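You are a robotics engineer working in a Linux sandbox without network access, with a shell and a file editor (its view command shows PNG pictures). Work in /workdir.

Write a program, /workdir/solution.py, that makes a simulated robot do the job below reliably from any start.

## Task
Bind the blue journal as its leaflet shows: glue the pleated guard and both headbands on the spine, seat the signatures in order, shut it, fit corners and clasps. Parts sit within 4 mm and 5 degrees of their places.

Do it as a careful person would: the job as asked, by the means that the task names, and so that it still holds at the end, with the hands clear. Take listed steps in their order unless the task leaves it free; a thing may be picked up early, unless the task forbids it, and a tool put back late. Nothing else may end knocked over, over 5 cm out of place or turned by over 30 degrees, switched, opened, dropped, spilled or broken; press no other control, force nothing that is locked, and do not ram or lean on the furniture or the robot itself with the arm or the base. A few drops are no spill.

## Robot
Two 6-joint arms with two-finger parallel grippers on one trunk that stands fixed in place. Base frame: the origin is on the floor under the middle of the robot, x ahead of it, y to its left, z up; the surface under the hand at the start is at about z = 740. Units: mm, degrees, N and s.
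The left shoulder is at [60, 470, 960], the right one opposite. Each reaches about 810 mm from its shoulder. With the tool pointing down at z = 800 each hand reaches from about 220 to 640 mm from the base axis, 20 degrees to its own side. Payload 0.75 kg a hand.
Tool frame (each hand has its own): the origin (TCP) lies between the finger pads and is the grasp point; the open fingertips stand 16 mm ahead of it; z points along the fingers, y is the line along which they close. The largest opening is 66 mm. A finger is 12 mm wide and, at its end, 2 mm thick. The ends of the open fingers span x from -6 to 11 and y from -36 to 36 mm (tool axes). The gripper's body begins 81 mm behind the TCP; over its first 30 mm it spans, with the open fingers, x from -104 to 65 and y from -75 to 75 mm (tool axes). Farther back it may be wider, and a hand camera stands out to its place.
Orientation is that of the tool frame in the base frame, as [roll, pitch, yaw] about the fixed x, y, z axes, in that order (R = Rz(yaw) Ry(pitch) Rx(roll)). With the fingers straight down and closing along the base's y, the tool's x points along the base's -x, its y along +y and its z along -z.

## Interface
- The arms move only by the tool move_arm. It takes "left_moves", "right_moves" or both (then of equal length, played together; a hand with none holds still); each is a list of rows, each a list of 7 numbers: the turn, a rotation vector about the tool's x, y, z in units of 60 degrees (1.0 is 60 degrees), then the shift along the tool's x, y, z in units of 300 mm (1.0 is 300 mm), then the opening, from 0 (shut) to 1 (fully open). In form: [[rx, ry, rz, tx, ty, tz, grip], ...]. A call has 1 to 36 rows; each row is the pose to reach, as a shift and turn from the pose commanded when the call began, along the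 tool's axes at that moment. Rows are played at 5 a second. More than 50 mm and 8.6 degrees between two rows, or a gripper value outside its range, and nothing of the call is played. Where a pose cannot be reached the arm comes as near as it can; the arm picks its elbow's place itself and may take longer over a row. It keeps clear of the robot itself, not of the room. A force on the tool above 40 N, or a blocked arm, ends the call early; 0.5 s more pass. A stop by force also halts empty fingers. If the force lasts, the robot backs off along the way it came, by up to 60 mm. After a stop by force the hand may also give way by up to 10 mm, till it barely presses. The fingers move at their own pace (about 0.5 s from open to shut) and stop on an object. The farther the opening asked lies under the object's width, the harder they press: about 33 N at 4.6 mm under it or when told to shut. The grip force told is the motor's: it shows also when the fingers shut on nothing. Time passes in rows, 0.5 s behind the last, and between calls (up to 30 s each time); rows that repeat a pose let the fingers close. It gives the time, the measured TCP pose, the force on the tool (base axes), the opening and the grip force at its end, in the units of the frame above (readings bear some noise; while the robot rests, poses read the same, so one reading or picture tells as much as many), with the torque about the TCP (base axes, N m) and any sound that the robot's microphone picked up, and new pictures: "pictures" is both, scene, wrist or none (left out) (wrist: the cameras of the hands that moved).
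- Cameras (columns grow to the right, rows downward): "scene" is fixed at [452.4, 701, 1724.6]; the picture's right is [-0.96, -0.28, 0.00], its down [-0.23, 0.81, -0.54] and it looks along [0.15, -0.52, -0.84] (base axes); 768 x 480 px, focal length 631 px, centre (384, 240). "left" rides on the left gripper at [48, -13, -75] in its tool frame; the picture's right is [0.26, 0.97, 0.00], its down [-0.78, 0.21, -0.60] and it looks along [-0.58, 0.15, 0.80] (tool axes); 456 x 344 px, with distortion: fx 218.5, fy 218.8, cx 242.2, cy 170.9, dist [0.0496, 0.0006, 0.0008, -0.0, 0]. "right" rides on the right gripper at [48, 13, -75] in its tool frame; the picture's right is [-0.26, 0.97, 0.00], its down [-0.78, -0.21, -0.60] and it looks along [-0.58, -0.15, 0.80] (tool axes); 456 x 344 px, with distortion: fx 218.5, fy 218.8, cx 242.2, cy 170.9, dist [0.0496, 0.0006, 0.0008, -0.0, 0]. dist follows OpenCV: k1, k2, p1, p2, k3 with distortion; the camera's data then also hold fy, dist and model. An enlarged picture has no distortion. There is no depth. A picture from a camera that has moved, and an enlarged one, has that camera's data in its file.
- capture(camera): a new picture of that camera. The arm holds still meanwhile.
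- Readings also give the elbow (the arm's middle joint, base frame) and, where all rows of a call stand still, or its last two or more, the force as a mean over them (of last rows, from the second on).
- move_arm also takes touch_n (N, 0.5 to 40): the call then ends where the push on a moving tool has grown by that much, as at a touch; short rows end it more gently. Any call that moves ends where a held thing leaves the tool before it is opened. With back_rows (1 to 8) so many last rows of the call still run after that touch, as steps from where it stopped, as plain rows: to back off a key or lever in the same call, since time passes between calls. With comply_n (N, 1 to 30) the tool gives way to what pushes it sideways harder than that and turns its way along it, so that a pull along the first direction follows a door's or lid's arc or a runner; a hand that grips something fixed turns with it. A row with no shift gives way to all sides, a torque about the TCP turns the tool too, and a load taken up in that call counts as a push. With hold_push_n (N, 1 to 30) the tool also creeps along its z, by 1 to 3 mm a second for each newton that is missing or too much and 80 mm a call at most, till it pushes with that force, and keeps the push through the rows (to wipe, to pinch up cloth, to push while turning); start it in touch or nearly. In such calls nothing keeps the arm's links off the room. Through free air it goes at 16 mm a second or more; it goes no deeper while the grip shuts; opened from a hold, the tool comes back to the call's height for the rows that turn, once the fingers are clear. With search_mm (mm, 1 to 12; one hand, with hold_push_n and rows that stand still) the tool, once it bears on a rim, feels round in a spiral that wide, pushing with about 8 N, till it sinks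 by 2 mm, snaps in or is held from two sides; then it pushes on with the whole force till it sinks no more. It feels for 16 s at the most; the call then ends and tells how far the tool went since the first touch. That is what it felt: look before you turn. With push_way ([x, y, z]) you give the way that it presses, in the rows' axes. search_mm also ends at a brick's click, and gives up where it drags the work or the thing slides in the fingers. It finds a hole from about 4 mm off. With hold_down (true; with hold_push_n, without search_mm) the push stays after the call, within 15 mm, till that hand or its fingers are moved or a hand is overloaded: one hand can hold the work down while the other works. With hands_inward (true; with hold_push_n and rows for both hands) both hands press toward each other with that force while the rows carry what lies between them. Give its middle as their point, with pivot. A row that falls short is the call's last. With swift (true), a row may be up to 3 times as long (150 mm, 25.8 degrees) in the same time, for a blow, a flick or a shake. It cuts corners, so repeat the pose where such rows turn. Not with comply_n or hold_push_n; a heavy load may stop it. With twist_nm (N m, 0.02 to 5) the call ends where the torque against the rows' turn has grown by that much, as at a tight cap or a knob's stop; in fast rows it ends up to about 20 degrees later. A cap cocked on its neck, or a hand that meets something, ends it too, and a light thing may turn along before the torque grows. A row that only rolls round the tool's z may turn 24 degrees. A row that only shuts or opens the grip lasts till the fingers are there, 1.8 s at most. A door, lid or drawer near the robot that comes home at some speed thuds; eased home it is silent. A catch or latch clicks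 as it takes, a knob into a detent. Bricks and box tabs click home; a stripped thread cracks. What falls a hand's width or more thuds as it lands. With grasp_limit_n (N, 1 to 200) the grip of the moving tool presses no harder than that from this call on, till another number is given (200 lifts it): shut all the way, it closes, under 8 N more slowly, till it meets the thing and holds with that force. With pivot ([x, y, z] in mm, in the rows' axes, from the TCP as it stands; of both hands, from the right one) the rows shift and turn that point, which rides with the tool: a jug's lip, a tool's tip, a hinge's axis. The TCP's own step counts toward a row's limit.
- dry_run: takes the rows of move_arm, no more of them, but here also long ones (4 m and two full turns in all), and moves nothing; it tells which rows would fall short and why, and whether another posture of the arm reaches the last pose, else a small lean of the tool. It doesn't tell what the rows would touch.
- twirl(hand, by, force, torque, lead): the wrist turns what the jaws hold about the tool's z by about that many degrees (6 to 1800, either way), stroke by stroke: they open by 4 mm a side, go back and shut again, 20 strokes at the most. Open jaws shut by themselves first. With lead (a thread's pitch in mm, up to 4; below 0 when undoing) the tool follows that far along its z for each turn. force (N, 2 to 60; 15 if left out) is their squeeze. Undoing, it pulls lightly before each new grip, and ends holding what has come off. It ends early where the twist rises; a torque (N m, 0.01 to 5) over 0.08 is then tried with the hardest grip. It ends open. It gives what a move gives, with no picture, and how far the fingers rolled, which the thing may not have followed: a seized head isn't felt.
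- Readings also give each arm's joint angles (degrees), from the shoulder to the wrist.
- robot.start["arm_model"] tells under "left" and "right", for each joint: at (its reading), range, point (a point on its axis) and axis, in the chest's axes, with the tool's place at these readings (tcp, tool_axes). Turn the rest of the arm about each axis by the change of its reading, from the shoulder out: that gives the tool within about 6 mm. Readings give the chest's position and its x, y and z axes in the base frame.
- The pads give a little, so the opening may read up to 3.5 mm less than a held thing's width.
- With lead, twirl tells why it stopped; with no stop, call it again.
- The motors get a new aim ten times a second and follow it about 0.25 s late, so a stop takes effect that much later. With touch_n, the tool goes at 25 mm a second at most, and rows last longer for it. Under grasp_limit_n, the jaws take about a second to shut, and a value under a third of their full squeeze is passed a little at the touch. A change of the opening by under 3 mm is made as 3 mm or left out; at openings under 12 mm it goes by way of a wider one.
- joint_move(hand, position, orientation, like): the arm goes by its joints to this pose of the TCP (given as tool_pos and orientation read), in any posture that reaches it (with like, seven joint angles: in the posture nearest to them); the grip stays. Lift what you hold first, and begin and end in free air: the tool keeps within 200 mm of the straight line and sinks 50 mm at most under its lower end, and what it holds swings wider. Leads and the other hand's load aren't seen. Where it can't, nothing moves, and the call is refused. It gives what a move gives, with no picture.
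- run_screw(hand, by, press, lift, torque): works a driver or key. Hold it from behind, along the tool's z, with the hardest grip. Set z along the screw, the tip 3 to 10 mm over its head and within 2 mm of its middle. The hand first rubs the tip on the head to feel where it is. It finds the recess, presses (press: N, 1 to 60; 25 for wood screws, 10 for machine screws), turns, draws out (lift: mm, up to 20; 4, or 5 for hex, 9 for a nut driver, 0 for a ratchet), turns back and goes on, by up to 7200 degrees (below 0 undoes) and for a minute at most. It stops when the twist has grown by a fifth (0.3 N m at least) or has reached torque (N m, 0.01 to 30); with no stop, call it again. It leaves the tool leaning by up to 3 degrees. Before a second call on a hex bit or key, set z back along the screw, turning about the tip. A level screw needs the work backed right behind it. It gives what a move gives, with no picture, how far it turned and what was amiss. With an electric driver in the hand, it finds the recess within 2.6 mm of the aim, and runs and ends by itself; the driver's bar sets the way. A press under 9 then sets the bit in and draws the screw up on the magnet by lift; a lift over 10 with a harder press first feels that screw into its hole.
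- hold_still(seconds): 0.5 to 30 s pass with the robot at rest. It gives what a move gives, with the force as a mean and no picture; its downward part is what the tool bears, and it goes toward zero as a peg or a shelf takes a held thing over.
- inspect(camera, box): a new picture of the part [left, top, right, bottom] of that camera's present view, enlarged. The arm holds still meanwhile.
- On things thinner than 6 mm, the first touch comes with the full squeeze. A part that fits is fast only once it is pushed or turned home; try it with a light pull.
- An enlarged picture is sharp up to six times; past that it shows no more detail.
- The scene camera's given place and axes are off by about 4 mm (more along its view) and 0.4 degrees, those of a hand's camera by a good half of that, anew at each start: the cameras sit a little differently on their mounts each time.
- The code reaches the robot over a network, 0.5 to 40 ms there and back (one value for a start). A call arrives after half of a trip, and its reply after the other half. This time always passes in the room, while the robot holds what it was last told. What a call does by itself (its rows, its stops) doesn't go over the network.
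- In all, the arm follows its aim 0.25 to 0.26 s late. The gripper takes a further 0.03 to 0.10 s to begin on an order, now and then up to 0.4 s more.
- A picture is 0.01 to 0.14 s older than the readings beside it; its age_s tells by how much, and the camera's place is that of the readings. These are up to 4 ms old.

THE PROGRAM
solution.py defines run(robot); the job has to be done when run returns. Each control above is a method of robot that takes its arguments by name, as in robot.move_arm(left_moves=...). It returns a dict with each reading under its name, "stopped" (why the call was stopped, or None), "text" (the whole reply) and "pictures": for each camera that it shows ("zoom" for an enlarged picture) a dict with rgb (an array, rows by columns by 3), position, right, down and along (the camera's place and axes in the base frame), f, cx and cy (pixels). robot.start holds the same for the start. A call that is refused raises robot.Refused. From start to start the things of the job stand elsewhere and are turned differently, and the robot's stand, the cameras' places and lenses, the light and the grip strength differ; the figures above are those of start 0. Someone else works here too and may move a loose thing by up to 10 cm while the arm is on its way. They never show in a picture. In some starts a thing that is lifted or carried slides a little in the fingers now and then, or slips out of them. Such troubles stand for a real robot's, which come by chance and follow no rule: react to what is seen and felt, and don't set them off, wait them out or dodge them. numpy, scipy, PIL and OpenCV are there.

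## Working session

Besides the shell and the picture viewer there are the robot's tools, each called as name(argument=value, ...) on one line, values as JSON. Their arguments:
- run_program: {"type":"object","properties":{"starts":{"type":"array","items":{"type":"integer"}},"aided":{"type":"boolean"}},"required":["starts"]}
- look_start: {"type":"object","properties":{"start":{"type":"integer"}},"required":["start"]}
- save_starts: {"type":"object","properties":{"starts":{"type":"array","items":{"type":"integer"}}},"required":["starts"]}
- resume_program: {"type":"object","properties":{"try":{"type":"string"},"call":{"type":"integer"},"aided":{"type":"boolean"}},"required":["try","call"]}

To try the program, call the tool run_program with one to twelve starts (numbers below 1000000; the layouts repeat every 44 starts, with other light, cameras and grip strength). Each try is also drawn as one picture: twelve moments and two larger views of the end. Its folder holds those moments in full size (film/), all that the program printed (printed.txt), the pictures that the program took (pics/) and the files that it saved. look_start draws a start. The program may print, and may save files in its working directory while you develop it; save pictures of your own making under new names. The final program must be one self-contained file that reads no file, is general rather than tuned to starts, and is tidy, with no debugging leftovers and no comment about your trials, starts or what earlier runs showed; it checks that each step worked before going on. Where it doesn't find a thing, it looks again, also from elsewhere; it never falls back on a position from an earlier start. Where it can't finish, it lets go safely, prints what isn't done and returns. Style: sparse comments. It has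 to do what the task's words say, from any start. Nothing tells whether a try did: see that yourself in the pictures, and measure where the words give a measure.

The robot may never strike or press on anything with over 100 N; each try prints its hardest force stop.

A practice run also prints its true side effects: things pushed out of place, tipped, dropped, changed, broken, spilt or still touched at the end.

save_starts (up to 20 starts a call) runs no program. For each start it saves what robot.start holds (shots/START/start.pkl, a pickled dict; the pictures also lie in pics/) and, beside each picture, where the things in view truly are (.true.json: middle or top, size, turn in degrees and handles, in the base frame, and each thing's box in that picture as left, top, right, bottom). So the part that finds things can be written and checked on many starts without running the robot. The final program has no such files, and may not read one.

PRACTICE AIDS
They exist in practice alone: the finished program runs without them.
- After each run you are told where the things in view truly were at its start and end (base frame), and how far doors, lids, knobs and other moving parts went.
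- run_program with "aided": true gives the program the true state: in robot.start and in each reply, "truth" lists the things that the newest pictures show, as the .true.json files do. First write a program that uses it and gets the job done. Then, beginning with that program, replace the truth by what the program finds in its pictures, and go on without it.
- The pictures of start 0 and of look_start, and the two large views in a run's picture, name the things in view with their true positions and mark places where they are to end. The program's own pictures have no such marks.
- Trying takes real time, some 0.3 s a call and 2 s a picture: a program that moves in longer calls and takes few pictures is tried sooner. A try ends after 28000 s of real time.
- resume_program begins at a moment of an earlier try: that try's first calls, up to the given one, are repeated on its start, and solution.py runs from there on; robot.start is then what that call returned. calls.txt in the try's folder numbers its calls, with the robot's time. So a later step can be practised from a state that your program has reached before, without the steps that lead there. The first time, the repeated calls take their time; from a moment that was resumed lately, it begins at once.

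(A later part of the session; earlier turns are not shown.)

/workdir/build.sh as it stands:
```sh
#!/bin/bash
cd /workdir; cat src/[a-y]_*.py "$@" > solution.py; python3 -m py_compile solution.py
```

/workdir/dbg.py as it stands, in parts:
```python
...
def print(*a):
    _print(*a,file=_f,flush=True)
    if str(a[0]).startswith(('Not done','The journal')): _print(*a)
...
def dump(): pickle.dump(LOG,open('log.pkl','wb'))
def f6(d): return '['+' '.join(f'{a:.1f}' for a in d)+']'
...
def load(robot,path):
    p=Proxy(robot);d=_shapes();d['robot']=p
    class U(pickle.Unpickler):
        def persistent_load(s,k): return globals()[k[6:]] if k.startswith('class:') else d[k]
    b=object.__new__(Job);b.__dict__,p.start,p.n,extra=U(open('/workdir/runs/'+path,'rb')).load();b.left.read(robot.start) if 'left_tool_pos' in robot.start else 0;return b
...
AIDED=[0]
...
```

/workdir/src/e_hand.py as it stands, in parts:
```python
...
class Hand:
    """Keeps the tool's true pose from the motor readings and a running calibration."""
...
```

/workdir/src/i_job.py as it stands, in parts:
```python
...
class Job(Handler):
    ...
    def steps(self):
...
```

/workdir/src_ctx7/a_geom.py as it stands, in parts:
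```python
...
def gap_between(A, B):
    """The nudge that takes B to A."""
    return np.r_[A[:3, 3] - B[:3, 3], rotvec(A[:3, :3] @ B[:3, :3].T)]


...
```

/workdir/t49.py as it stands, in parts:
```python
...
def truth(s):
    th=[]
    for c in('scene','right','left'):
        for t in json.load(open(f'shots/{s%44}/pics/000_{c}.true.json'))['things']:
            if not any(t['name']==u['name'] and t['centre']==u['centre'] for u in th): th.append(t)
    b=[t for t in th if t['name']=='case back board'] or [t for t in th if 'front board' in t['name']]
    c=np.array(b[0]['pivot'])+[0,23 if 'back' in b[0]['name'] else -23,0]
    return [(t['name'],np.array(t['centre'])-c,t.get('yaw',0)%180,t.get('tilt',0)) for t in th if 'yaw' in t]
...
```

```bash
cd /workdir; ls; ls runs | tail -12; ls runs/039_start5
```

```text
__pycache__
base0.py
build.sh
cal.pkl
ck.py
dbg.py
dbg_old.py
dev.py
e.py
e1.py
e2.py
e_old.py
ed.py
fing.pkl
fitp.py
fm.pkl
kin.py
lg
lp
ltr
mont.py
o.txt
o1.txt
o_rows.npy
off.py
p1.py
pics
rep.py
runs
shots
show.py
solution.py
src
src_ctx5
src_ctx6
src_ctx7
start0
t1.py
t10.py
t11.py
t12.py
t13.py
t14.py
t15.py
t16.py
t17.py
t18.py
t19.py
t2.py
t20.py
t21.py
t22.py
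t23.py
t24.py
t25.py
t26.py
t27.py
t28.py
t29.py
t3.py
t30.py
t31.py
t32.py
t4.py
t40.py
t41.py
t42.py
t43.py
t44.py
t45.py
t46.py
t47.py
t48.py
t49.py
t5.py
t50.py
t51.py
t52.py
t53.py
t6.py
t60.py
t61.py
t62.py
t63.py
t7.py
t8.py
t9.py
v
x.py
037_start17
037_start2
037_start25
037_start5
037_start9
038_start5
039_start16
039_start17
039_start20
039_start28
039_start5
039_start9
calls.txt
ck_0_0.pkl
ck_10_679.pkl
ck_11_730.pkl
ck_12_779.pkl
ck_13_799.pkl
ck_13_831.pkl
ck_13_859.pkl
ck_13_887.pkl
ck_13_915.pkl
ck_1_19.pkl
ck_2_71.pkl
ck_3_159.pkl
ck_3_297.pkl
ck_3_318.pkl
ck_4_330.pkl
ck_5_391.pkl
ck_6_448.pkl
ck_7_493.pkl
ck_8_583.pkl
ck_9_630.pkl
film
film.png
log.pkl
log.txt
pics
printed.txt
solution.py
truth.pkl
```

```bash
cd /workdir && ./lg 5 '' 220 | sed -n '/== 3 gluing/,/== 6/p' | head -90
```

```text
== 3 gluing call 159 clock 259 cpu 80
  plan what=glue bottle n=3652 cost=3.17 awk=1.81 slants=[20.0 20.0] at=[0 0 70.0] open=54
  look41 0.64 | tool [0 0.5 0.5 -0.2 0.1 0.1] | glue bottle 0.63 [-0.2 -0.5 -0.7 -0.4 0.2 0]
  look43 0.7 | tool [0.2 -0.1 0 0.1 0 0.2] | glue bottle 0.73 [0.2 0.2 -0.1 0 0 0]
  take end=[0.1 0.6 1.3 0.2 0.1 0] gap=32.50 what=bottle est=[431.0 -332.8 812.0][-0.3 0.2] true=[431.0 -321.0 813.0]y-90T2
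  look47 0.81 | tool [-0.1 -0.5 1.3 0.3 0.1 0.1] | tool [0.3 0.5 -1.8 0 -0.1 0] | glue bottle 0.74 [-1.5 1.1 0.2 -0.2 -1.0 0] | case 0.86 [-0.4 0.1 0 0 0 0]
  look51 0.8 | tool [0 -0.5 -0.7 0.1 -0.1 0.1] | tool [-0.1 0.2 0.4 0 0 0] | glue bottle 0.77 [-0.1 -0.3 0.1 0.1 0 0.1] | case 0.86 [-0.1 0.1 0 0 0 0]
  bring miss=[-0.1 0.2 0.4 0 -0.1 -0.2] what=bottle est=[305.1 10.2 834.1][0 0.1] true=[304.0 22.0 837.0]y1T2
  look57 0.82 | tool [0.2 0.4 -0.2 0 0 0] | tool [0 -0.6 0 0.3 0.1 0] | glue bottle 0.69 [0.6 0.8 0 -0.5 0.3 -0.2] | case 0.88 [0.3 0.1 0 0 0 0]
  glue pieces=[21.3 23.4 22.4 15.1 10.2] bare=3.71
  glue pieces=[7.7 17.9 25.3 14.1 8.4] bare=3.71
  glue pieces=[5.4] bare=3.71
  glue pieces=[31.6] bare=3.71
  look63 0.83 | tool [0 -0.1 -0.1 0 0 0] | tool [0 0.2 0.5 0.2 0 -0.1] | glue bottle 0.70 [-1.0 0.5 2.2 -0.5 -0.1 -0.2] | case 0.88 [0.1 0.2 0 0 0 0]
  glue pieces=[22.3 21.5 21.1 15.3 11.0] bare=4.25
  glue pieces=[7.2 17.8 24.6 14.9 7.7] bare=4.25
  glue pieces=[25.2] bare=4.25
  glue pieces=[31.8] bare=4.25
  look65 0.71 | tool [-0.3 0.4 0.4 -0.1 -0.1 0.2] | glue bottle 0.74 [-0.7 -0.1 0 0 -0.4 0]
  >> 283 move_arm stopped in row 4 (right hand): the force on the tool changed by as much as was asked
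  >> 284 move_arm stopped in row 4 (right hand): the force on the tool changed by as much as was asked
  lower miss=[1.6 -0.7 5.7 -0.3 -0.7 0] what=bottle est=[432.9 -333.6 817.7][-0.6 -0.5] true=[434.0 -321.0 826.0]y-87T1
  at set_down:1621 < put_away:1853 < glue:1888
Trouble: the glue bottle cannot be set down there
  find what=binding board share=0.78 p=[365.4 2.0 774.0] yaw=0.11
  find what=case share=0.89 p=[365.3 0.9 774.0] yaw=0.12
== 3 gluing call 297 clock 439 cpu 93
  STRAYED what=glue bottle was=0.27 now=0.72
  look68 0.71 | tool [0.2 0.4 -0.2 -0.1 0 0.1] | glue bottle 0.72 [-6.0 -0.5 -9.8 0 -5.2 -0.2]
  >> 304 move_arm stopped in row 4 (right hand): the force on the tool changed by as much as was asked
  >> 305 move_arm stopped in row 5 (right hand): the force on the tool changed by as much as was asked
  lower miss=[-0.5 5.0 8.7 0.1 -0.7 0.3] what=bottle est=[431.1 -327.9 821.0][-0.3 -0.5] true=[433.0 -320.0 826.0]y-90T13
  at set_down:1621 < put_away:1853 < glue:1888
Trouble: the glue bottle cannot be set down there
  find what=binding board share=0.78 p=[365.3 1.6 774.0] yaw=0.11
  find what=case share=0.89 p=[365.2 0.6 774.0] yaw=0.12
== 3 gluing call 318 clock 468 cpu 94
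  STRAYED what=glue bottle was=0.15 now=0.52
  look71 0.57 | tool [0.2 -0.7 0 0 0 0.1] | glue bottle 0.52 [16.1 -1.1 3.8 0 12.6 0.2]
  lower miss=[0.7 0.1 -2.1 0.2 -0.4 -0.1] what=bottle est=[432.0 -333.0 810.3][-0.2 -0.2] true=[431.0 -322.0 813.0]y-89T0
  look73 0.77 | tool [0 0.7 0.3 -0.3 0.2 -0.1] | glue bottle 0.78 [-0.1 0.3 0 0 0 0.6]
== 4 the pleated guard call 330 clock 488 cpu 95
  look74 0.81 | tool [-0.6 -0.2 0.3 0.1 0 -0.1]
  lead 75 0.79 [-4.1 -230.7] pleated guard [-9.5 -229.3 -16.4] y30 T0
  lead 76 0.72 [93.7 -208.7] headband [89.5 -210.7 -18.1] y29 T0
  lead 77 0.70 [123.6 -306.9] headband [119.6 -308.0 -18.1] y67 T0
  look78 0.81 | tool [0 -0.5 -0.2 0 0 0]
  second 79 0.73 [119.6 -308.0] headband [119.1 -308.3 -18.1] y68 T0
  plan what=pleated guard n=302 cost=2.86 awk=1.93 slants=[5.1 5.0] at=[0 0 9.0] open=57.40
  look81 0.78 | tool [-0.7 0.2 0.9 -0.4 -0.1 -0.2] | pleated guard 0.80 [0.5 0.2 -0.1 0 0 0]
  look83 0.72 | tool [-0.1 -0.3 0.4 -0.2 -0.1 -0.1] | pleated guard 0.73 [-0.4 0.4 -0.1 0 0 0.1]
  take end=[-0.8 0.5 0.6 -0.1 0 0.1] gap=36.90 what=guard est=[356.3 -227.1 757.7][-0.1 0] true=[357.0 -216.0 757.0]y-150T0
  look87 0.82 | tool [0.6 -0.2 0.2 0 -0.2 0.1] | tool [0.1 0.1 -0.3 0 0 0.1] | pleated guard 0.76 [0.5 -0.2 -0.9 0.3 0.5 -0.1] | case 0.87 [0 -0.2 0 0 0 0]
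  look91 0.75 | tool [-0.1 0 -0.9 0 0.2 0] | tool [-0.5 -0.1 -0.1 0 0 0] | pleated guard 0.65 [0 0.2 -0.1 -0.5 0.4 0.1] | case 0.86 [0 0.1 0 0 0 0]
  bring miss=[0.4 0.3 0.6 -0.1 0.1 0] what=guard est=[364.8 1.8 789.0][0 -0.1] true=[365.0 13.0 790.0]y-90T0
  >> 384 move_arm stopped in row 3 (right hand): the force on the tool changed by as much as was asked
  lower miss=[-0.2 -0.8 0.8 -0.1 -0.1 0] what=guard est=[365.1 1.2 784.4][-0.2 -0.1] true=[365.0 12.0 785.0]y-90T0
  look95 0.8 | tool [0.4 -1.6 0.1 0.1 0.1 0] | tool [-0.2 -0.9 0.2 -0.1 -0.1 0.1] | pleated guard 0.71 [-0.7 -3.1 -0.6 -0.3 0 -0.4] | case 0.81 [0.9 1.5 0 0 0 0.3]
  fitted share=0.71 mm=4.02 degrees=0.60 what=guard est=[365.3 -0.4 783.8][-0.5 -0.1] true=[365.0 12.0 784.0]y-90T1
== 5 a headband call 391 clock 562 cpu 107
  plan what=headband n=620 cost=10.57 awk=2.06 slants=[19.9 20.0] at=[4.0 0 15.0] open=56
  plan what=headband n=536 cost=10.58 awk=2.31 slants=[20.0 20.0] at=[4.0 0 15.0] open=56
  look97 0.69 | tool [-0.3 -0.4 -0.4 0.1 0 0] | headband 0.62 [0.5 -0.3 0 -0.1 0 0.3]
  look99 0.7 | tool [0 0 -0.4 0.1 0 0] | headband 0.64 [0.3 0.1 0 -0.1 0 0.2]
  take end=[0.5 0.3 0.7 0 -0.4 0.5] gap=34.80 what=headband est=[456.1 -209.0 756.1][-0.3 0] true=[455.0 -197.0 756.0]y-150T0
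  look103 0.77 | tool [0.7 -0.7 0.3 0.1 -0.1 -0.1] | tool [0.3 0.8 0.5 0 -0.2 -0.1] | headband 0.73 [0.1 -0.1 2.7 0 -0.2 -0.1] | case 0.79 [0.7 0.2 0 0 0 0] | pleated guard 0.75 [0.2 -0.1 0 -0.3 0 0]
  look107 0.77 | tool [0 -0.6 -0.3 -0.3 -0.2 -0.1] | tool [-0.1 0.4 0.3 0.1 0 0] | headband 0.72 [-0.1 0 0.3 0 -0.2 -0.1] | case 0.79 [0 -0.1 0 0 0 0] | pleated guard 0.74 [0.1 0 0 -0.1 0.1 0]
  bring miss=[-0.6 -0.8 -1.7 -0.3 0.3 0] what=headband est=[448.6 5.2 804.5][0.2 -0.3] true=[448.0 17.0 805.0]y91T1
  lower miss=[0.7 -0.6 -0.7 0.2 -0.4 -0.2] what=headband est=[448.8 3.7 781.2][0.1 -0.4] true=[448.0 16.0 782.0]y90T1
  look111 0.72 | tool [1.6 0.1 0.5 0 0 -0.2] | tool [0.2 -0.2 -0.2 0 0 0] | headband 0.52 [-0.2 -0.4 0.1 -0.6 -0.5 -0.8] | case 0.71 [0.1 0.3 0 0 0 0] | pleated guard 0.70 [0 0 0 -0.1 0 0]
  fitted share=0.52 mm=1.07 degrees=1.40 what=headband est=[448.7 3.7 781.3][-0.5 -0.9] true=[448.0 16.0 782.0]y91T0
== 6 a headband call 448 clock 622 cpu 114
```

```bash
cd /workdir && sed -n '378,392p' runs/039_start5/calls.txt | cut -c1-330; cat x.py | head -30; cat ed.py; python3 - <<'E'
import pickle
T=pickle.load(open('/workdir/runs/039_start5/truth.pkl','rb'))
for t in T: print({k:v for k,v in t.items() if k!='box'})
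E
```

```text
378 549.9 s joint_move
379 550.7 s joint_move
380 552.0 s move_arm
381 552.8 s joint_move
382 553.6 s joint_move
383 554.3 s joint_move
384 555.8 s move_arm
385 557.1 s move_arm
386 558.9 s move_arm
387 562.0 s move_arm
388 562.0 s inspect
389 562.2 s inspect
390 562.2 s inspect
391 562.4 s inspect
392 566.5 s move_arm
LAST[0]=6
def sub(p,*pairs):
    p='/workdir/src/'+p.replace('.py','')+'.py' if '/' not in p else p
    s=open(p).read()
    for a,b in pairs:
        assert s.count(a)==1,(p,a,s.count(a))
        s=s.replace(a,b)
    open(p,'w').write(s)
def cut(p,a,b,new):
    p='/workdir/src/'+p.replace('.py','')+'.py' if '/' not in p else p
    s=open(p).read();i=s.index(a);j=s.index(b,i) if b else len(s)
    open(p,'w').write(s[:i]+new+s[j:])
{'name': 'pleated guard', 'centre': [448.0, 118.0, 784.0], 'size': [38.0, 151.0, 19.0], 'yaw': -90.0, 'tilt': 1, 'foot_top_z': [774.0, 795.0]}
{'name': 'striped headband', 'centre': [531.0, 121.0, 782.0], 'size': [36.0, 8.0, 16.0], 'yaw': 90.0, 'tilt': 0, 'foot_top_z': [774.0, 789.0]}
{'name': 'striped headband', 'centre': [368.0, 121.0, 782.0], 'size': [36.0, 8.0, 16.0], 'yaw': -90.0, 'tilt': 0, 'foot_top_z': [774.0, 789.0]}
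{'name': 'red tabbed signature', 'centre': [448.0, 136.0, 830.0], 'size': [5.0, 146.0, 105.0], 'yaw': -90.0, 'tilt': 4, 'foot_top_z': [777.0, 883.0]}
{'name': 'yellow tabbed signature', 'centre': [448.0, 128.0, 830.0], 'size': [5.0, 146.0, 105.0], 'yaw': -90.0, 'tilt': 4, 'foot_top_z': [777.0, 883.0]}
{'name': 'green tabbed signature', 'centre': [449.0, 121.0, 830.0], 'size': [5.0, 146.0, 105.0], 'yaw': -90.0, 'tilt': 4, 'foot_top_z': [777.0, 883.0]}
{'name': 'blue tabbed signature', 'centre': [447.0, 113.0, 830.0], 'size': [5.0, 146.0, 105.0], 'yaw': -90.0, 'tilt': 3, 'foot_top_z': [777.0, 884.0]}
{'name': 'purple tabbed signature', 'centre': [449.0, 106.0, 831.0], 'size': [5.0, 146.0, 105.0], 'yaw': -90.0, 'tilt': 3, 'foot_top_z': [778.0, 884.0]}
{'name': 'brass corner', 'centre': [392.0, -170.0, 776.0], 'size': [9.0, 27.0, 26.0], 'yaw': -90.0, 'tilt': 0, 'foot_top_z': [763.0, 789.0]}
{'name': 'brass corner', 'centre': [323.0, -170.0, 776.0], 'size': [9.0, 27.0, 26.0], 'yaw': 90.0, 'tilt': 0, 'foot_top_z': [763.0, 789.0]}
{'name': 'brass corner', 'centre': [392.0, -230.0, 776.0], 'size': [9.0, 27.0, 26.0], 'yaw': -90.0, 'tilt': 0, 'foot_top_z': [763.0, 789.0]}
{'name': 'brass corner', 'centre': [323.0, -230.0, 776.0], 'size': [9.0, 27.0, 26.0], 'yaw': 90.0, 'tilt': 0, 'foot_top_z': [763.0, 789.0]}
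{'name': 'brass clasp', 'centre': [357.0, -85.0, 760.0], 'size': [60.0, 16.0, 24.0], 'yaw': -86.0, 'tilt': 0, 'foot_top_z': [748.0, 772.0]}
{'name': 'brass clasp', 'centre': [307.0, -85.0, 760.0], 'size': [60.0, 16.0, 24.0], 'yaw': -95.0, 'tilt': 0, 'foot_top_z': [748.0, 772.0]}
{'name': 'nozzle glue bottle', 'centre': [517.0, -220.0, 813.0], 'size': [34.0, 34.0, 105.0], 'yaw': -90.0, 'tilt': 0, 'foot_top_z': [761.0, 866.0]}
{'name': 'case front board', 'centre': [449.0, 149.0, 830.0], 'handles': [[449.0, 151.0, 882.0]], 'moves': 'turns', 'axis': [1.0, 0.0, 0.0], 'pivot': [449.0, 145.0, 774.0], 'now': 88.0, 'shut_open': [90.0, 0.0]}
{'name': 'blue journal case', 'centre': [449.0, 122.0, 772.0], 'size': [46.0, 170.0, 4.0], 'yaw': -90.0, 'tilt': 0, 'foot_top_z': [770.0, 774.0]}
```

```bash
cd /workdir && cat > x.py <<'E'
FIRST[0]=4;LAST[0]=4
def spy(b,tag):
    T=b.robot.r.capture(camera='left')['truth']
    print('  SPY',tag,*[f"{t['name'].split()[-1]} {t.get('pivot',t['centre'])} {t.get('yaw','')} {t.get('tilt',t.get('now'))};" for t in T if 'guard' in t['name'] or 'case' in t['name']], 'tool',f6(b.right.tool.p),'F',b.right.reply['right_force'],'gap',b.right.gap)
_lower=Job.lower;_jaws=Hand.jaws;ON=[]
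def lower(b,hand,T,beyond=3):
    spy(b,'before lower');r=_lower(b,hand,T,beyond);spy(b,'after lower');ON.append(b);return r
Job.lower=lower
def jaws(h,*a,**k):
    r=_jaws(h,*a,**k)
    if ON: spy(ON[0],'after jaws')
    return r
Hand.jaws=jaws
_rel=Job.release
def release(b,*a,**k):
    _rel(b,*a,**k);spy(b,'after release')
Job.release=release
def run(robot):
    b=load(robot,'039_start5/ck_4_330.pkl');AIDED[0]=1
    try: b.steps()[0][1]()
    finally: dump()
E
./build.sh dbg.py x.py
```

```text
(no output)
```

resume_program(try="039_start5", call=330, aided=true)

```text
start 5: the program ran to its end; ended at 563 s after 68 calls; force stops 0; side effects: none; picture: runs/040_start5/film.png
truly, at the start (base frame, mm): pleated guard middle [294.0, 178.0, 757.0], turned -1.0 degrees; striped headband middle [445.0, -225.0, 756.0], turned 7.0 degrees; striped headband middle [571.0, -193.0, 756.0], turned 67.0 degrees; red tabbed signature middle [442.0, 389.0, 800.0], turned -90.0 degrees; yellow tabbed signature middle [442.0, 313.0, 800.0], turned -90.0 degrees; green tabbed signature middle [442.0, 465.0, 800.0], turned -90.0 degrees; blue tabbed signature middle [442.0, 351.0, 800.0], turned -90.0 degrees; purple tabbed signature middle [442.0, 427.0, 800.0], turned -90.0 degrees; brass corner middle [392.0, -170.0, 776.0], turned -90.0 degrees; brass corner middle [323.0, -170.0, 776.0], turned 90.0 degrees; brass corner middle [392.0, -230.0, 776.0], turned -90.0 degrees; brass corner middle [323.0, -230.0, 776.0], turned 90.0 degrees; brass clasp middle [357.0, -85.0, 760.0], turned -86.0 degrees; brass clasp middle [307.0, -85.0, 760.0], turned -95.0 degrees; case back board middle [452.0, 36.0, 772.0], turned to -0.0 degrees (shut 90.0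, open 0.0); blue journal case middle [452.0, 115.0, 772.0], turned -90.0 degrees
truly, at the end (base frame, mm): pleated guard middle [364.0, 12.0, 784.0], turned -90.0 degrees; striped headband middle [456.0, -197.0, 756.0], turned -150.0 degrees; striped headband middle [485.0, -294.0, 756.0], turned 67.0 degrees; red tabbed signature middle [353.0, 287.0, 800.0], turned -90.0 degrees; yellow tabbed signature middle [354.0, 211.0, 800.0], turned -90.0 degrees; green tabbed signature middle [353.0, 363.0, 800.0], turned -90.0 degrees; blue tabbed signature middle [354.0, 249.0, 800.0], turned -90.0 degrees; purple tabbed signature middle [353.0, 322.0, 800.0], turned -90.0 degrees; brass corner middle [306.0, -272.0, 776.0], turned -90.0 degrees; brass corner middle [237.0, -272.0, 776.0], turned 90.0 degrees; brass corner middle [306.0, -332.0, 776.0], turned -90.0 degrees; brass clasp middle [271.0, -187.0, 760.0], turned -86.0 degrees; brass clasp middle [221.0, -188.0, 760.0], turned -95.0 degrees; blue journal case middle [365.0, 14.0, 772.0], turned -90.0 degrees; binding board middle [345.0, 13.0, 767.0], turned -90.0 degrees; case back board middle [366.0, -65.0, 772.0], turned to -0.0 degrees (shut 90.0, open 0.0)
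truly, parts that move: case back board turns from 90 (shut) to 0 (open) degrees: -0 at the start, -0 to -0 on the way, -0 at the end; case front board turns from 90 (shut) to 0 (open) degrees: -0 at the start, -0 to -0 on the way, -0 at the end
```

```bash
cd /workdir && cut -c1-260 runs/040_start5/log.txt | tail -14
```

```text
  look7 0.78 | tool [-0.7 0.3 1.0 -0.4 -0.1 -0.2] | pleated guard 0.80 [0.3 0.3 -0.1 0.0 -0.0 -0.0]
  look9 0.75 | tool [-0.1 -0.4 0.2 -0.3 -0.1 -0.0] | pleated guard 0.75 [-0.1 0.2 -0.1 0.0 0.0 0.1]
  take end=[-0.4 1.7 1.2 0.2 -0.1 -0.0] gap=36.90 what=guard est=[356.5 -227.2 757.7][-0.1 0.0] true=[357.0 -216.0 758.0]y-150T0
  look13 0.82 | tool [0.4 -0.4 0.2 -0.0 -0.2 0.0] | tool [-0.1 0.1 -0.3 -0.0 0.1 0.1] | pleated guard 0.77 [0.4 -0.3 -0.6 0.6 0.5 -0.0] | case 0.87 [-0.1 -0.2 0.0 -0.0 -0.0 0.1]
  look17 0.75 | tool [-0.0 0.5 -1.1 0.1 0.2 0.0] | tool [-0.3 -0.3 0.1 -0.0 -0.0 -0.0] | pleated guard 0.67 [-0.1 0.2 0.3 -0.7 0.3 0.0] | case 0.84 [-0.1 0.0 0.0 0.0 0.0 -0.0]
  bring miss=[1.3 0.8 0.9 0.3 -0.2 -0.1] what=guard est=[363.7 1.2 788.7][-0.4 0.2] true=[364.0 12.0 790.0]y-90T0
  SPY before lower guard [364.0, 11.0, 784.0] -90.0 1; case [365.0, 13.0, 772.0] -90.0 0; tool [360.8 -0.2 792.0] F [-4.5, -7.6, 1.8] gap 36.9
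  >> 387 move_arm stopped in row 3 (right hand): the force on the tool changed by as much as was asked; the commanded pose now lies on the row's line, as far along as the tool got stopped in row 3 (right hand): the force on the tool changed by as much as was a
  lower miss=[-0.7 -1.0 -0.1 -0.3 0.2 0.0] what=guard est=[364.4 0.9 783.5][-0.4 0.2] true=[364.0 12.0 784.0]y-90T0
  SPY after lower guard [364.0, 12.0, 784.0] -90.0 0; case [365.0, 14.0, 772.0] -90.0 0; tool [361.3 0.9 792.0] F [1.4, 1.8, 1.3] gap 36.9
  SPY after jaws guard [364.0, 12.0, 784.0] -90.0 0; case [365.0, 14.0, 772.0] -90.0 0; tool [361.5 0.7 791.9] F [0.2, 0.9, 0.6] gap 49.9
  SPY after release guard [364.0, 12.0, 784.0] -90.0 0; case [365.0, 14.0, 772.0] -90.0 0; tool [362.1 1.4 835.1] F [0.3, 0.0, -3.5] gap 49.9
  look21 0.82 | tool [0.7 -0.7 -0.2 0.1 0.1 0.1] | tool [-0.1 -0.3 -0.3 -0.2 -0.1 0.0] | pleated guard 0.75 [-0.1 -1.8 -0.1 0.2 -0.2 -0.0] | case 0.82 [0.6 0.5 0.0 -0.0 -0.0 0.1]
  fitted share=0.75 mm=3.01 degrees=0.17 what=guard est=[364.8 -0.5 783.4][-0.3 0.0] true=[364.0 12.0 784.0]y-90T0
```

```bash
cd /workdir && cat > x.py <<'E'
FIRST[0]=4;LAST[0]=4
_chk=Hand.check;PREV={}
def check(h,*a,**k):
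    if h.name=='right':
        q0,o0=PREV.get(h.name,(h.q,h.order))
        f=lambda v:'['+' '.join(f'{a:5.2f}' for a in v)+']'
        print('  J',h.robot.n,'do',f(h.order-o0),'dq',f(h.q-q0),'o-q',f(h.order-h.q),'goal-q',f(h.goal-h.q),'miss',f6(gap_between(h.meant,h.tool.T)[:3]))
        PREV[h.name]=h.q,h.order
    return _chk(h,*a,**k)
Hand.check=check
def run(robot):
    b=load(robot,'039_start5/ck_4_330.pkl');AIDED[0]=1
    try: b.steps()[0][1]()
    finally: dump()
E
./build.sh dbg.py x.py
```

```text
(no output)
```

resume_program(try="039_start5", call=330, aided=true)

```text
start 5: the program ran to its end; ended at 553 s after 54 calls; force stops 0; side effects: none; picture: runs/041_start5/film.png
truly, at the start (base frame, mm): pleated guard middle [294.0, 178.0, 757.0], turned -1.0 degrees; striped headband middle [445.0, -225.0, 756.0], turned 7.0 degrees; striped headband middle [571.0, -193.0, 756.0], turned 67.0 degrees; red tabbed signature middle [442.0, 389.0, 800.0], turned -90.0 degrees; yellow tabbed signature middle [442.0, 313.0, 800.0], turned -90.0 degrees; green tabbed signature middle [442.0, 465.0, 800.0], turned -90.0 degrees; blue tabbed signature middle [442.0, 351.0, 800.0], turned -90.0 degrees; purple tabbed signature middle [442.0, 427.0, 800.0], turned -90.0 degrees; brass corner middle [392.0, -170.0, 776.0], turned -90.0 degrees; brass corner middle [323.0, -170.0, 776.0], turned 90.0 degrees; brass corner middle [392.0, -230.0, 776.0], turned -90.0 degrees; brass corner middle [323.0, -230.0, 776.0], turned 90.0 degrees; brass clasp middle [357.0, -85.0, 760.0], turned -86.0 degrees; brass clasp middle [307.0, -85.0, 760.0], turned -95.0 degrees; case back board middle [452.0, 36.0, 772.0], turned to -0.0 degrees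 (shut 90.0, open 0.0); blue journal case middle [452.0, 115.0, 772.0], turned -90.0 degrees
truly, at the end (base frame, mm): pleated guard middle [365.0, 13.0, 784.0], turned -90.0 degrees; striped headband middle [456.0, -197.0, 756.0], turned -150.0 degrees; striped headband middle [485.0, -294.0, 756.0], turned 67.0 degrees; red tabbed signature middle [353.0, 287.0, 800.0], turned -90.0 degrees; yellow tabbed signature middle [354.0, 211.0, 800.0], turned -90.0 degrees; green tabbed signature middle [353.0, 363.0, 800.0], turned -90.0 degrees; blue tabbed signature middle [354.0, 249.0, 800.0], turned -90.0 degrees; purple tabbed signature middle [353.0, 322.0, 800.0], turned -90.0 degrees; brass corner middle [306.0, -272.0, 776.0], turned -90.0 degrees; blue journal case middle [365.0, 13.0, 772.0], turned -90.0 degrees; binding board middle [345.0, 13.0, 767.0], turned -90.0 degrees; case back board middle [365.0, -66.0, 772.0], turned to -0.0 degrees (shut 90.0, open 0.0); case front board middle [364.0, 92.0, 772.0], turned to -0.0 degrees (shut 90.0, open 0.0); nozzle glue bottle middle [431.0, -321.0, 813.0], turned -90.0 degrees; yellow painting t-shirt middle [716.0, -210.0, 775.0], its own corners (two of the hem, then the upper outer ends) [[797.0, -214.0, 742.0], [721.0, -233.0, 741.0], [700.0, -111.0, 741.0], [777.0, -283.0, 743.0]], the middle of its top edge [624.0, -157.0, 742.0], 17% lying open
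truly, parts that move: case back board turns from 90 (shut) to 0 (open) degrees: -0 at the start, -0 to -0 on the way, -0 at the end; case front board turns from 90 (shut) to 0 (open) degrees: -0 at the start, -0 to -0 on the way, -0 at the end
```

```bash
cd /workdir && cut -c1-235 runs/041_start5/log.txt | grep -v 'lead\|look\|second' | tail -42
```

```text
== 4 the pleated guard call 330 clock 488 cpu 0
  J 331 do [ 0.00  0.00  0.00  0.00  0.00  0.00] dq [ 0.00  0.00  0.00  0.00  0.00  0.00] o-q [ 9.77 -16.64  3.80  4.62  7.71 62.25] goal-q [ 9.60 -15.07  3.74  4.59  7.67 62.20] miss [-82.7 10.4 56.6]
  J 332 do [ 0.00  0.00  0.00  0.00  0.00  0.00] dq [ 9.66 -15.58  3.72  4.40  7.60 62.20] o-q [ 0.11 -1.06  0.08  0.22  0.12  0.05] goal-q [-0.06  0.51  0.02  0.19  0.08  0.00] miss [-0.1 0.5 -2.8]
  J 333 do [ 0.00  0.00  0.00  0.00  0.00  0.00] dq [ 0.01  0.02  0.05  0.14  0.15 -0.05] o-q [ 0.09 -1.08  0.03  0.09 -0.03  0.11] goal-q [-0.07  0.49 -0.03  0.05 -0.07  0.06] miss [0.8 0.7 -2.2]
  J 338 do [-44.65 35.62 -4.94 24.86 -34.41 -93.58] dq [-26.95 18.87 -4.50 13.99 -17.55 -54.96] o-q [-17.61 15.66 -0.42 10.95 -16.89 -38.52] goal-q [-17.41 15.90 -0.50 10.87 -16.60 -38.42] miss [82.0 -84.7 -93.1]
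  J 339 do [ 0.00  0.00  0.00  0.00  0.00  0.00] dq [-17.41 15.54  0.15 10.70 -17.20 -38.51] o-q [-0.20  0.12 -0.57  0.26  0.30 -0.01] goal-q [ 0.00  0.36 -0.65  0.17  0.59  0.09] miss [1.6 1.0 0.3]
  plan what=pleated guard n=302.00 cost=2.86 awk=1.93 slants=[5.1 5.0] at=[0.0 0.0 9.0] open=57.40
  J 342 do [ 0.00  0.00  0.00  0.00  0.00  0.00] dq [-0.01  0.16  0.13  0.03  0.01  0.24] o-q [-0.19 -0.04 -0.70  0.23  0.29 -0.25] goal-q [ 0.01  0.20 -0.78  0.14  0.58 -0.15] miss [2.7 1.1 2.2]
  J 343 do [39.71  7.14  0.21 -24.62  7.15 -18.63] dq [28.17 -2.41 -5.63 -16.74 18.08 -14.03] o-q [11.35  9.51  5.14 -7.66 -10.64 -4.85] goal-q [11.54  9.68  5.19 -7.53 -10.43 -4.92] miss [-46.7 38.5 -87.4]
  J 344 do [ 0.00  0.00  0.00  0.00  0.00  0.00] dq [11.60  9.44  5.46 -7.78 -10.60 -4.69] o-q [-0.25  0.08 -0.31  0.12 -0.04 -0.17] goal-q [-0.06  0.25 -0.26  0.25  0.17 -0.24] miss [0.3 0.5 -0.7]
  J 347 do [-0.36  3.91  0.78 -0.02 -4.94 -0.25] dq [-0.34  4.32  0.36 -0.01 -4.61 -0.10] o-q [-0.27 -0.33  0.11  0.12 -0.38 -0.32] goal-q [-0.09 -0.23  0.21  0.21 -0.18 -0.24] miss [-0.2 -0.2 0.7]
  J 348 do [ 0.68 -0.07 -1.21  0.33  0.36 -0.05] dq [ 0.29  0.01 -0.24  0.40 -0.25 -0.31] o-q [ 0.12 -0.41 -0.86  0.04  0.24 -0.06] goal-q [-0.04 -0.25  0.27 -0.12  0.17  0.02] miss [-0.9 -1.7 0.7]
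  J 349 do [-0.30  0.01  0.91 -0.20 -0.25  0.11] dq [ 0.02  0.01 -0.02 -0.21  0.02 -0.02] o-q [-0.20 -0.42  0.07  0.05 -0.03  0.07] goal-q [-0.34  1.43  0.59 -0.34 -1.66  0.57] miss [-0.4 -3.9 -11.8]
  J 350 do [-0.34  1.69  0.46 -0.45 -1.85  0.55] dq [-0.40  1.56  0.27 -0.14 -1.47  0.14] o-q [-0.14 -0.29  0.26 -0.27 -0.42  0.47] goal-q [ 0.06 -0.13  0.32 -0.20 -0.20  0.42] miss [-0.8 -0.8 -0.2]
  J 353 do [ 0.59 -2.98 -1.23  0.93  1.82 -1.09] dq [ 0.29 -1.64 -0.26  0.45  0.99 -0.35] o-q [ 0.16 -1.63 -0.71  0.21  0.42 -0.26] goal-q [ 0.02 -0.22  0.36  0.05  0.35 -0.24] miss [-2.4 -2.1 0.2]
  J 354 do [-0.28  0.99  1.04 -0.22 -0.24  0.19] dq [-0.01 -0.02  0.35 -0.24  0.04  0.09] o-q [-0.11 -0.62 -0.03  0.23  0.13 -0.17] goal-q [-0.24  1.50  0.29 -0.16 -1.46  0.25] miss [-0.2 -2.3 -11.2]
  J 355 do [-0.33  1.88  0.45 -0.50 -1.82  0.62] dq [-0.23  1.50  0.29 -0.17 -1.44  0.34] o-q [-0.21 -0.24  0.14 -0.10 -0.26  0.11] goal-q [-0.02 -0.00 -0.00  0.00 -0.03 -0.09] miss [0.1 -0.0 0.0]
  J 356 do [ 0.02  1.16  0.02 -0.25 -1.13  0.29] dq [ 0.01  1.15 -0.03 -0.29 -1.09  0.37] o-q [-0.20 -0.24  0.19 -0.06 -0.30  0.03] goal-q [-0.00 -0.00  0.05  0.05 -0.06 -0.14] miss [-0.2 -0.0 -0.2]
  J 357 do [ 0.00  0.00  0.00  0.00  0.00  0.00] dq [-0.03  0.01  0.08 -0.16 -0.22  0.10] o-q [-0.17 -0.25  0.11  0.10 -0.08 -0.07] goal-q [ 0.03 -0.01 -0.03  0.21  0.16 -0.24] miss [-0.6 0.2 0.2]
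  take end=[-0.7 0.2 0.2 -0.1 0.2 0.1] gap=36.90 what=guard est=[356.5 -227.2 757.7][-0.1 0.0] true=[358.0 -216.0 757.0]y-150T0
  J 358 do [ 0.03 -6.10 -1.65  0.94  5.72 -1.15] dq [ 0.02 -4.55 -0.63  0.64  5.33 -0.91] o-q [-0.16 -1.80 -0.91  0.40  0.31 -0.31] goal-q [ 0.04 -0.35  0.09  0.24  0.19 -0.25] miss [-0.8 0.3 2.0]
  J 361 do [16.24 27.35 -54.84  1.68 25.00 -47.07] dq [16.04 26.46 -55.47  2.14 25.38 -47.26] o-q [ 0.03 -0.92 -0.28 -0.05 -0.06 -0.12] goal-q [-0.12 -0.68  0.73 -0.21 -0.19 -0.06] miss [0.9 -2.1 3.0]
  J 366 do [-0.42  1.76  0.03  0.28 -1.41  0.02] dq [-0.25  1.23 -0.05  0.26 -1.45 -0.11] o-q [-0.13 -0.38 -0.20 -0.04 -0.02  0.01] goal-q [ 0.08  0.01  0.71 -0.13  0.20  0.10] miss [-2.4 -3.5 -3.8]
  J 367 do [ 0.61  0.03  0.18  0.36  0.12 -0.40] dq [ 0.33  0.21  0.39  0.25 -0.02 -0.19] o-q [ 0.15 -0.56 -0.41  0.08  0.12 -0.20] goal-q [ 0.04 -0.21  0.33 -0.03  0.21 -0.09] miss [-1.2 -1.5 0.3]
  J 368 do [-0.27 -0.03  0.84 -0.20  0.05  0.22] dq [-0.00  0.05  0.39 -0.12 -0.01 -0.10] o-q [-0.11 -0.65  0.05 -0.00  0.18  0.12] goal-q [-0.25  0.74  0.40 -0.32 -1.23  0.51] miss [3.0 -1.5 -9.2]
  J 369 do [-0.35  1.00  0.60 -0.44 -1.45  0.54] dq [-0.28  0.70  0.71 -0.29 -1.12  0.24] o-q [-0.18 -0.34 -0.07 -0.16 -0.16  0.43] goal-q [ 0.03  0.05 -0.31 -0.03 -0.11  0.27] miss [0.8 1.7 1.2]
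  J 374 do [ 0.71 -3.03  0.66  0.39  0.48 -0.55] dq [ 0.32 -1.29  1.13  0.08 -0.06 -0.06] o-q [ 0.20 -2.08 -0.54  0.14  0.39 -0.06] goal-q [ 0.08 -0.57 -0.58  0.04  0.19  0.01] miss [1.1 3.8 8.5]
  J 375 do [-0.26  0.90 -0.08 -0.20 -0.33  0.33] dq [ 0.03 -0.04  0.06 -0.21 -0.03  0.45] o-q [-0.09 -1.14 -0.67  0.15  0.08 -0.18] goal-q [-0.26  0.47 -0.15 -0.13 -1.27  0.03] miss [4.3 2.0 -3.7]
  J 376 do [-0.36  1.18  0.48 -0.41 -1.55  0.54] dq [-0.17  0.39  0.00 -0.30 -1.48  0.39] o-q [-0.28 -0.35 -0.19  0.04  0.02 -0.03] goal-q [-0.09  0.08 -0.15  0.17  0.22 -0.35] miss [0.2 -0.4 -0.1]
  bring miss=[0.2 -0.4 -0.2 -0.1 0.2 0.2] what=guard est=[364.9 2.4 789.9][-0.0 -0.2] true=[365.0 14.0 792.0]y-90T1
  J 377 do [-0.05  0.35  0.15  0.06 -0.47 -0.10] dq [-0.05  0.28  0.19 -0.02 -0.52  0.00] o-q [-0.28 -0.27 -0.23  0.12  0.06 -0.14] goal-q [-0.06  0.15 -0.19  0.20  0.22 -0.35] miss [-0.1 -0.2 -0.6]
  >> 378 move_arm stopped in row 3 (right hand): the force on the tool changed by as much as was asked; the commanded pose now lies on the row's line, as far along as the tool got stopped in row 3 (right hand): the force on the tool ch
  J 378 do [-0.01  0.45  0.15 -0.01 -0.60  0.04] dq [-0.01  0.22  0.34 -0.06 -0.48  0.09] o-q [-0.28 -0.04 -0.42  0.17 -0.05 -0.19] goal-q [-0.06  0.38 -0.38  0.25  0.10 -0.39] miss [0.0 0.6 -1.9]
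  lower miss=[-0.1 -0.6 -1.1 -0.0 -0.3 -0.2] what=guard est=[365.0 1.4 782.5][-0.1 -0.2] true=[365.0 13.0 784.0]y-90T1
  J 379 do [ 0.06 -0.38  0.38 -0.25 -0.10  0.39] dq [ 0.01 -0.02  0.01  0.00  0.01  0.00] o-q [-0.23 -0.41 -0.05 -0.09 -0.17  0.21] goal-q [-0.01  0.02 -0.01 -0.00 -0.01 -0.00] miss [0.1 -0.0 -0.1]
  J 380 do [ 0.01 -4.51 -2.36  0.37  5.27 -0.76] dq [ 0.04 -3.56 -1.14  0.28  4.49 -0.64] o-q [-0.26 -1.36 -1.27  0.01  0.61  0.09] goal-q [-0.04  0.27 -0.49 -0.12  0.40  0.19] miss [0.9 -0.1 -0.1]
  fitted share=0.74 mm=0.58 degrees=0.82 what=guard est=[364.7 1.6 783.7][-0.6 -0.6] true=[365.0 13.0 784.0]y-90T1
```

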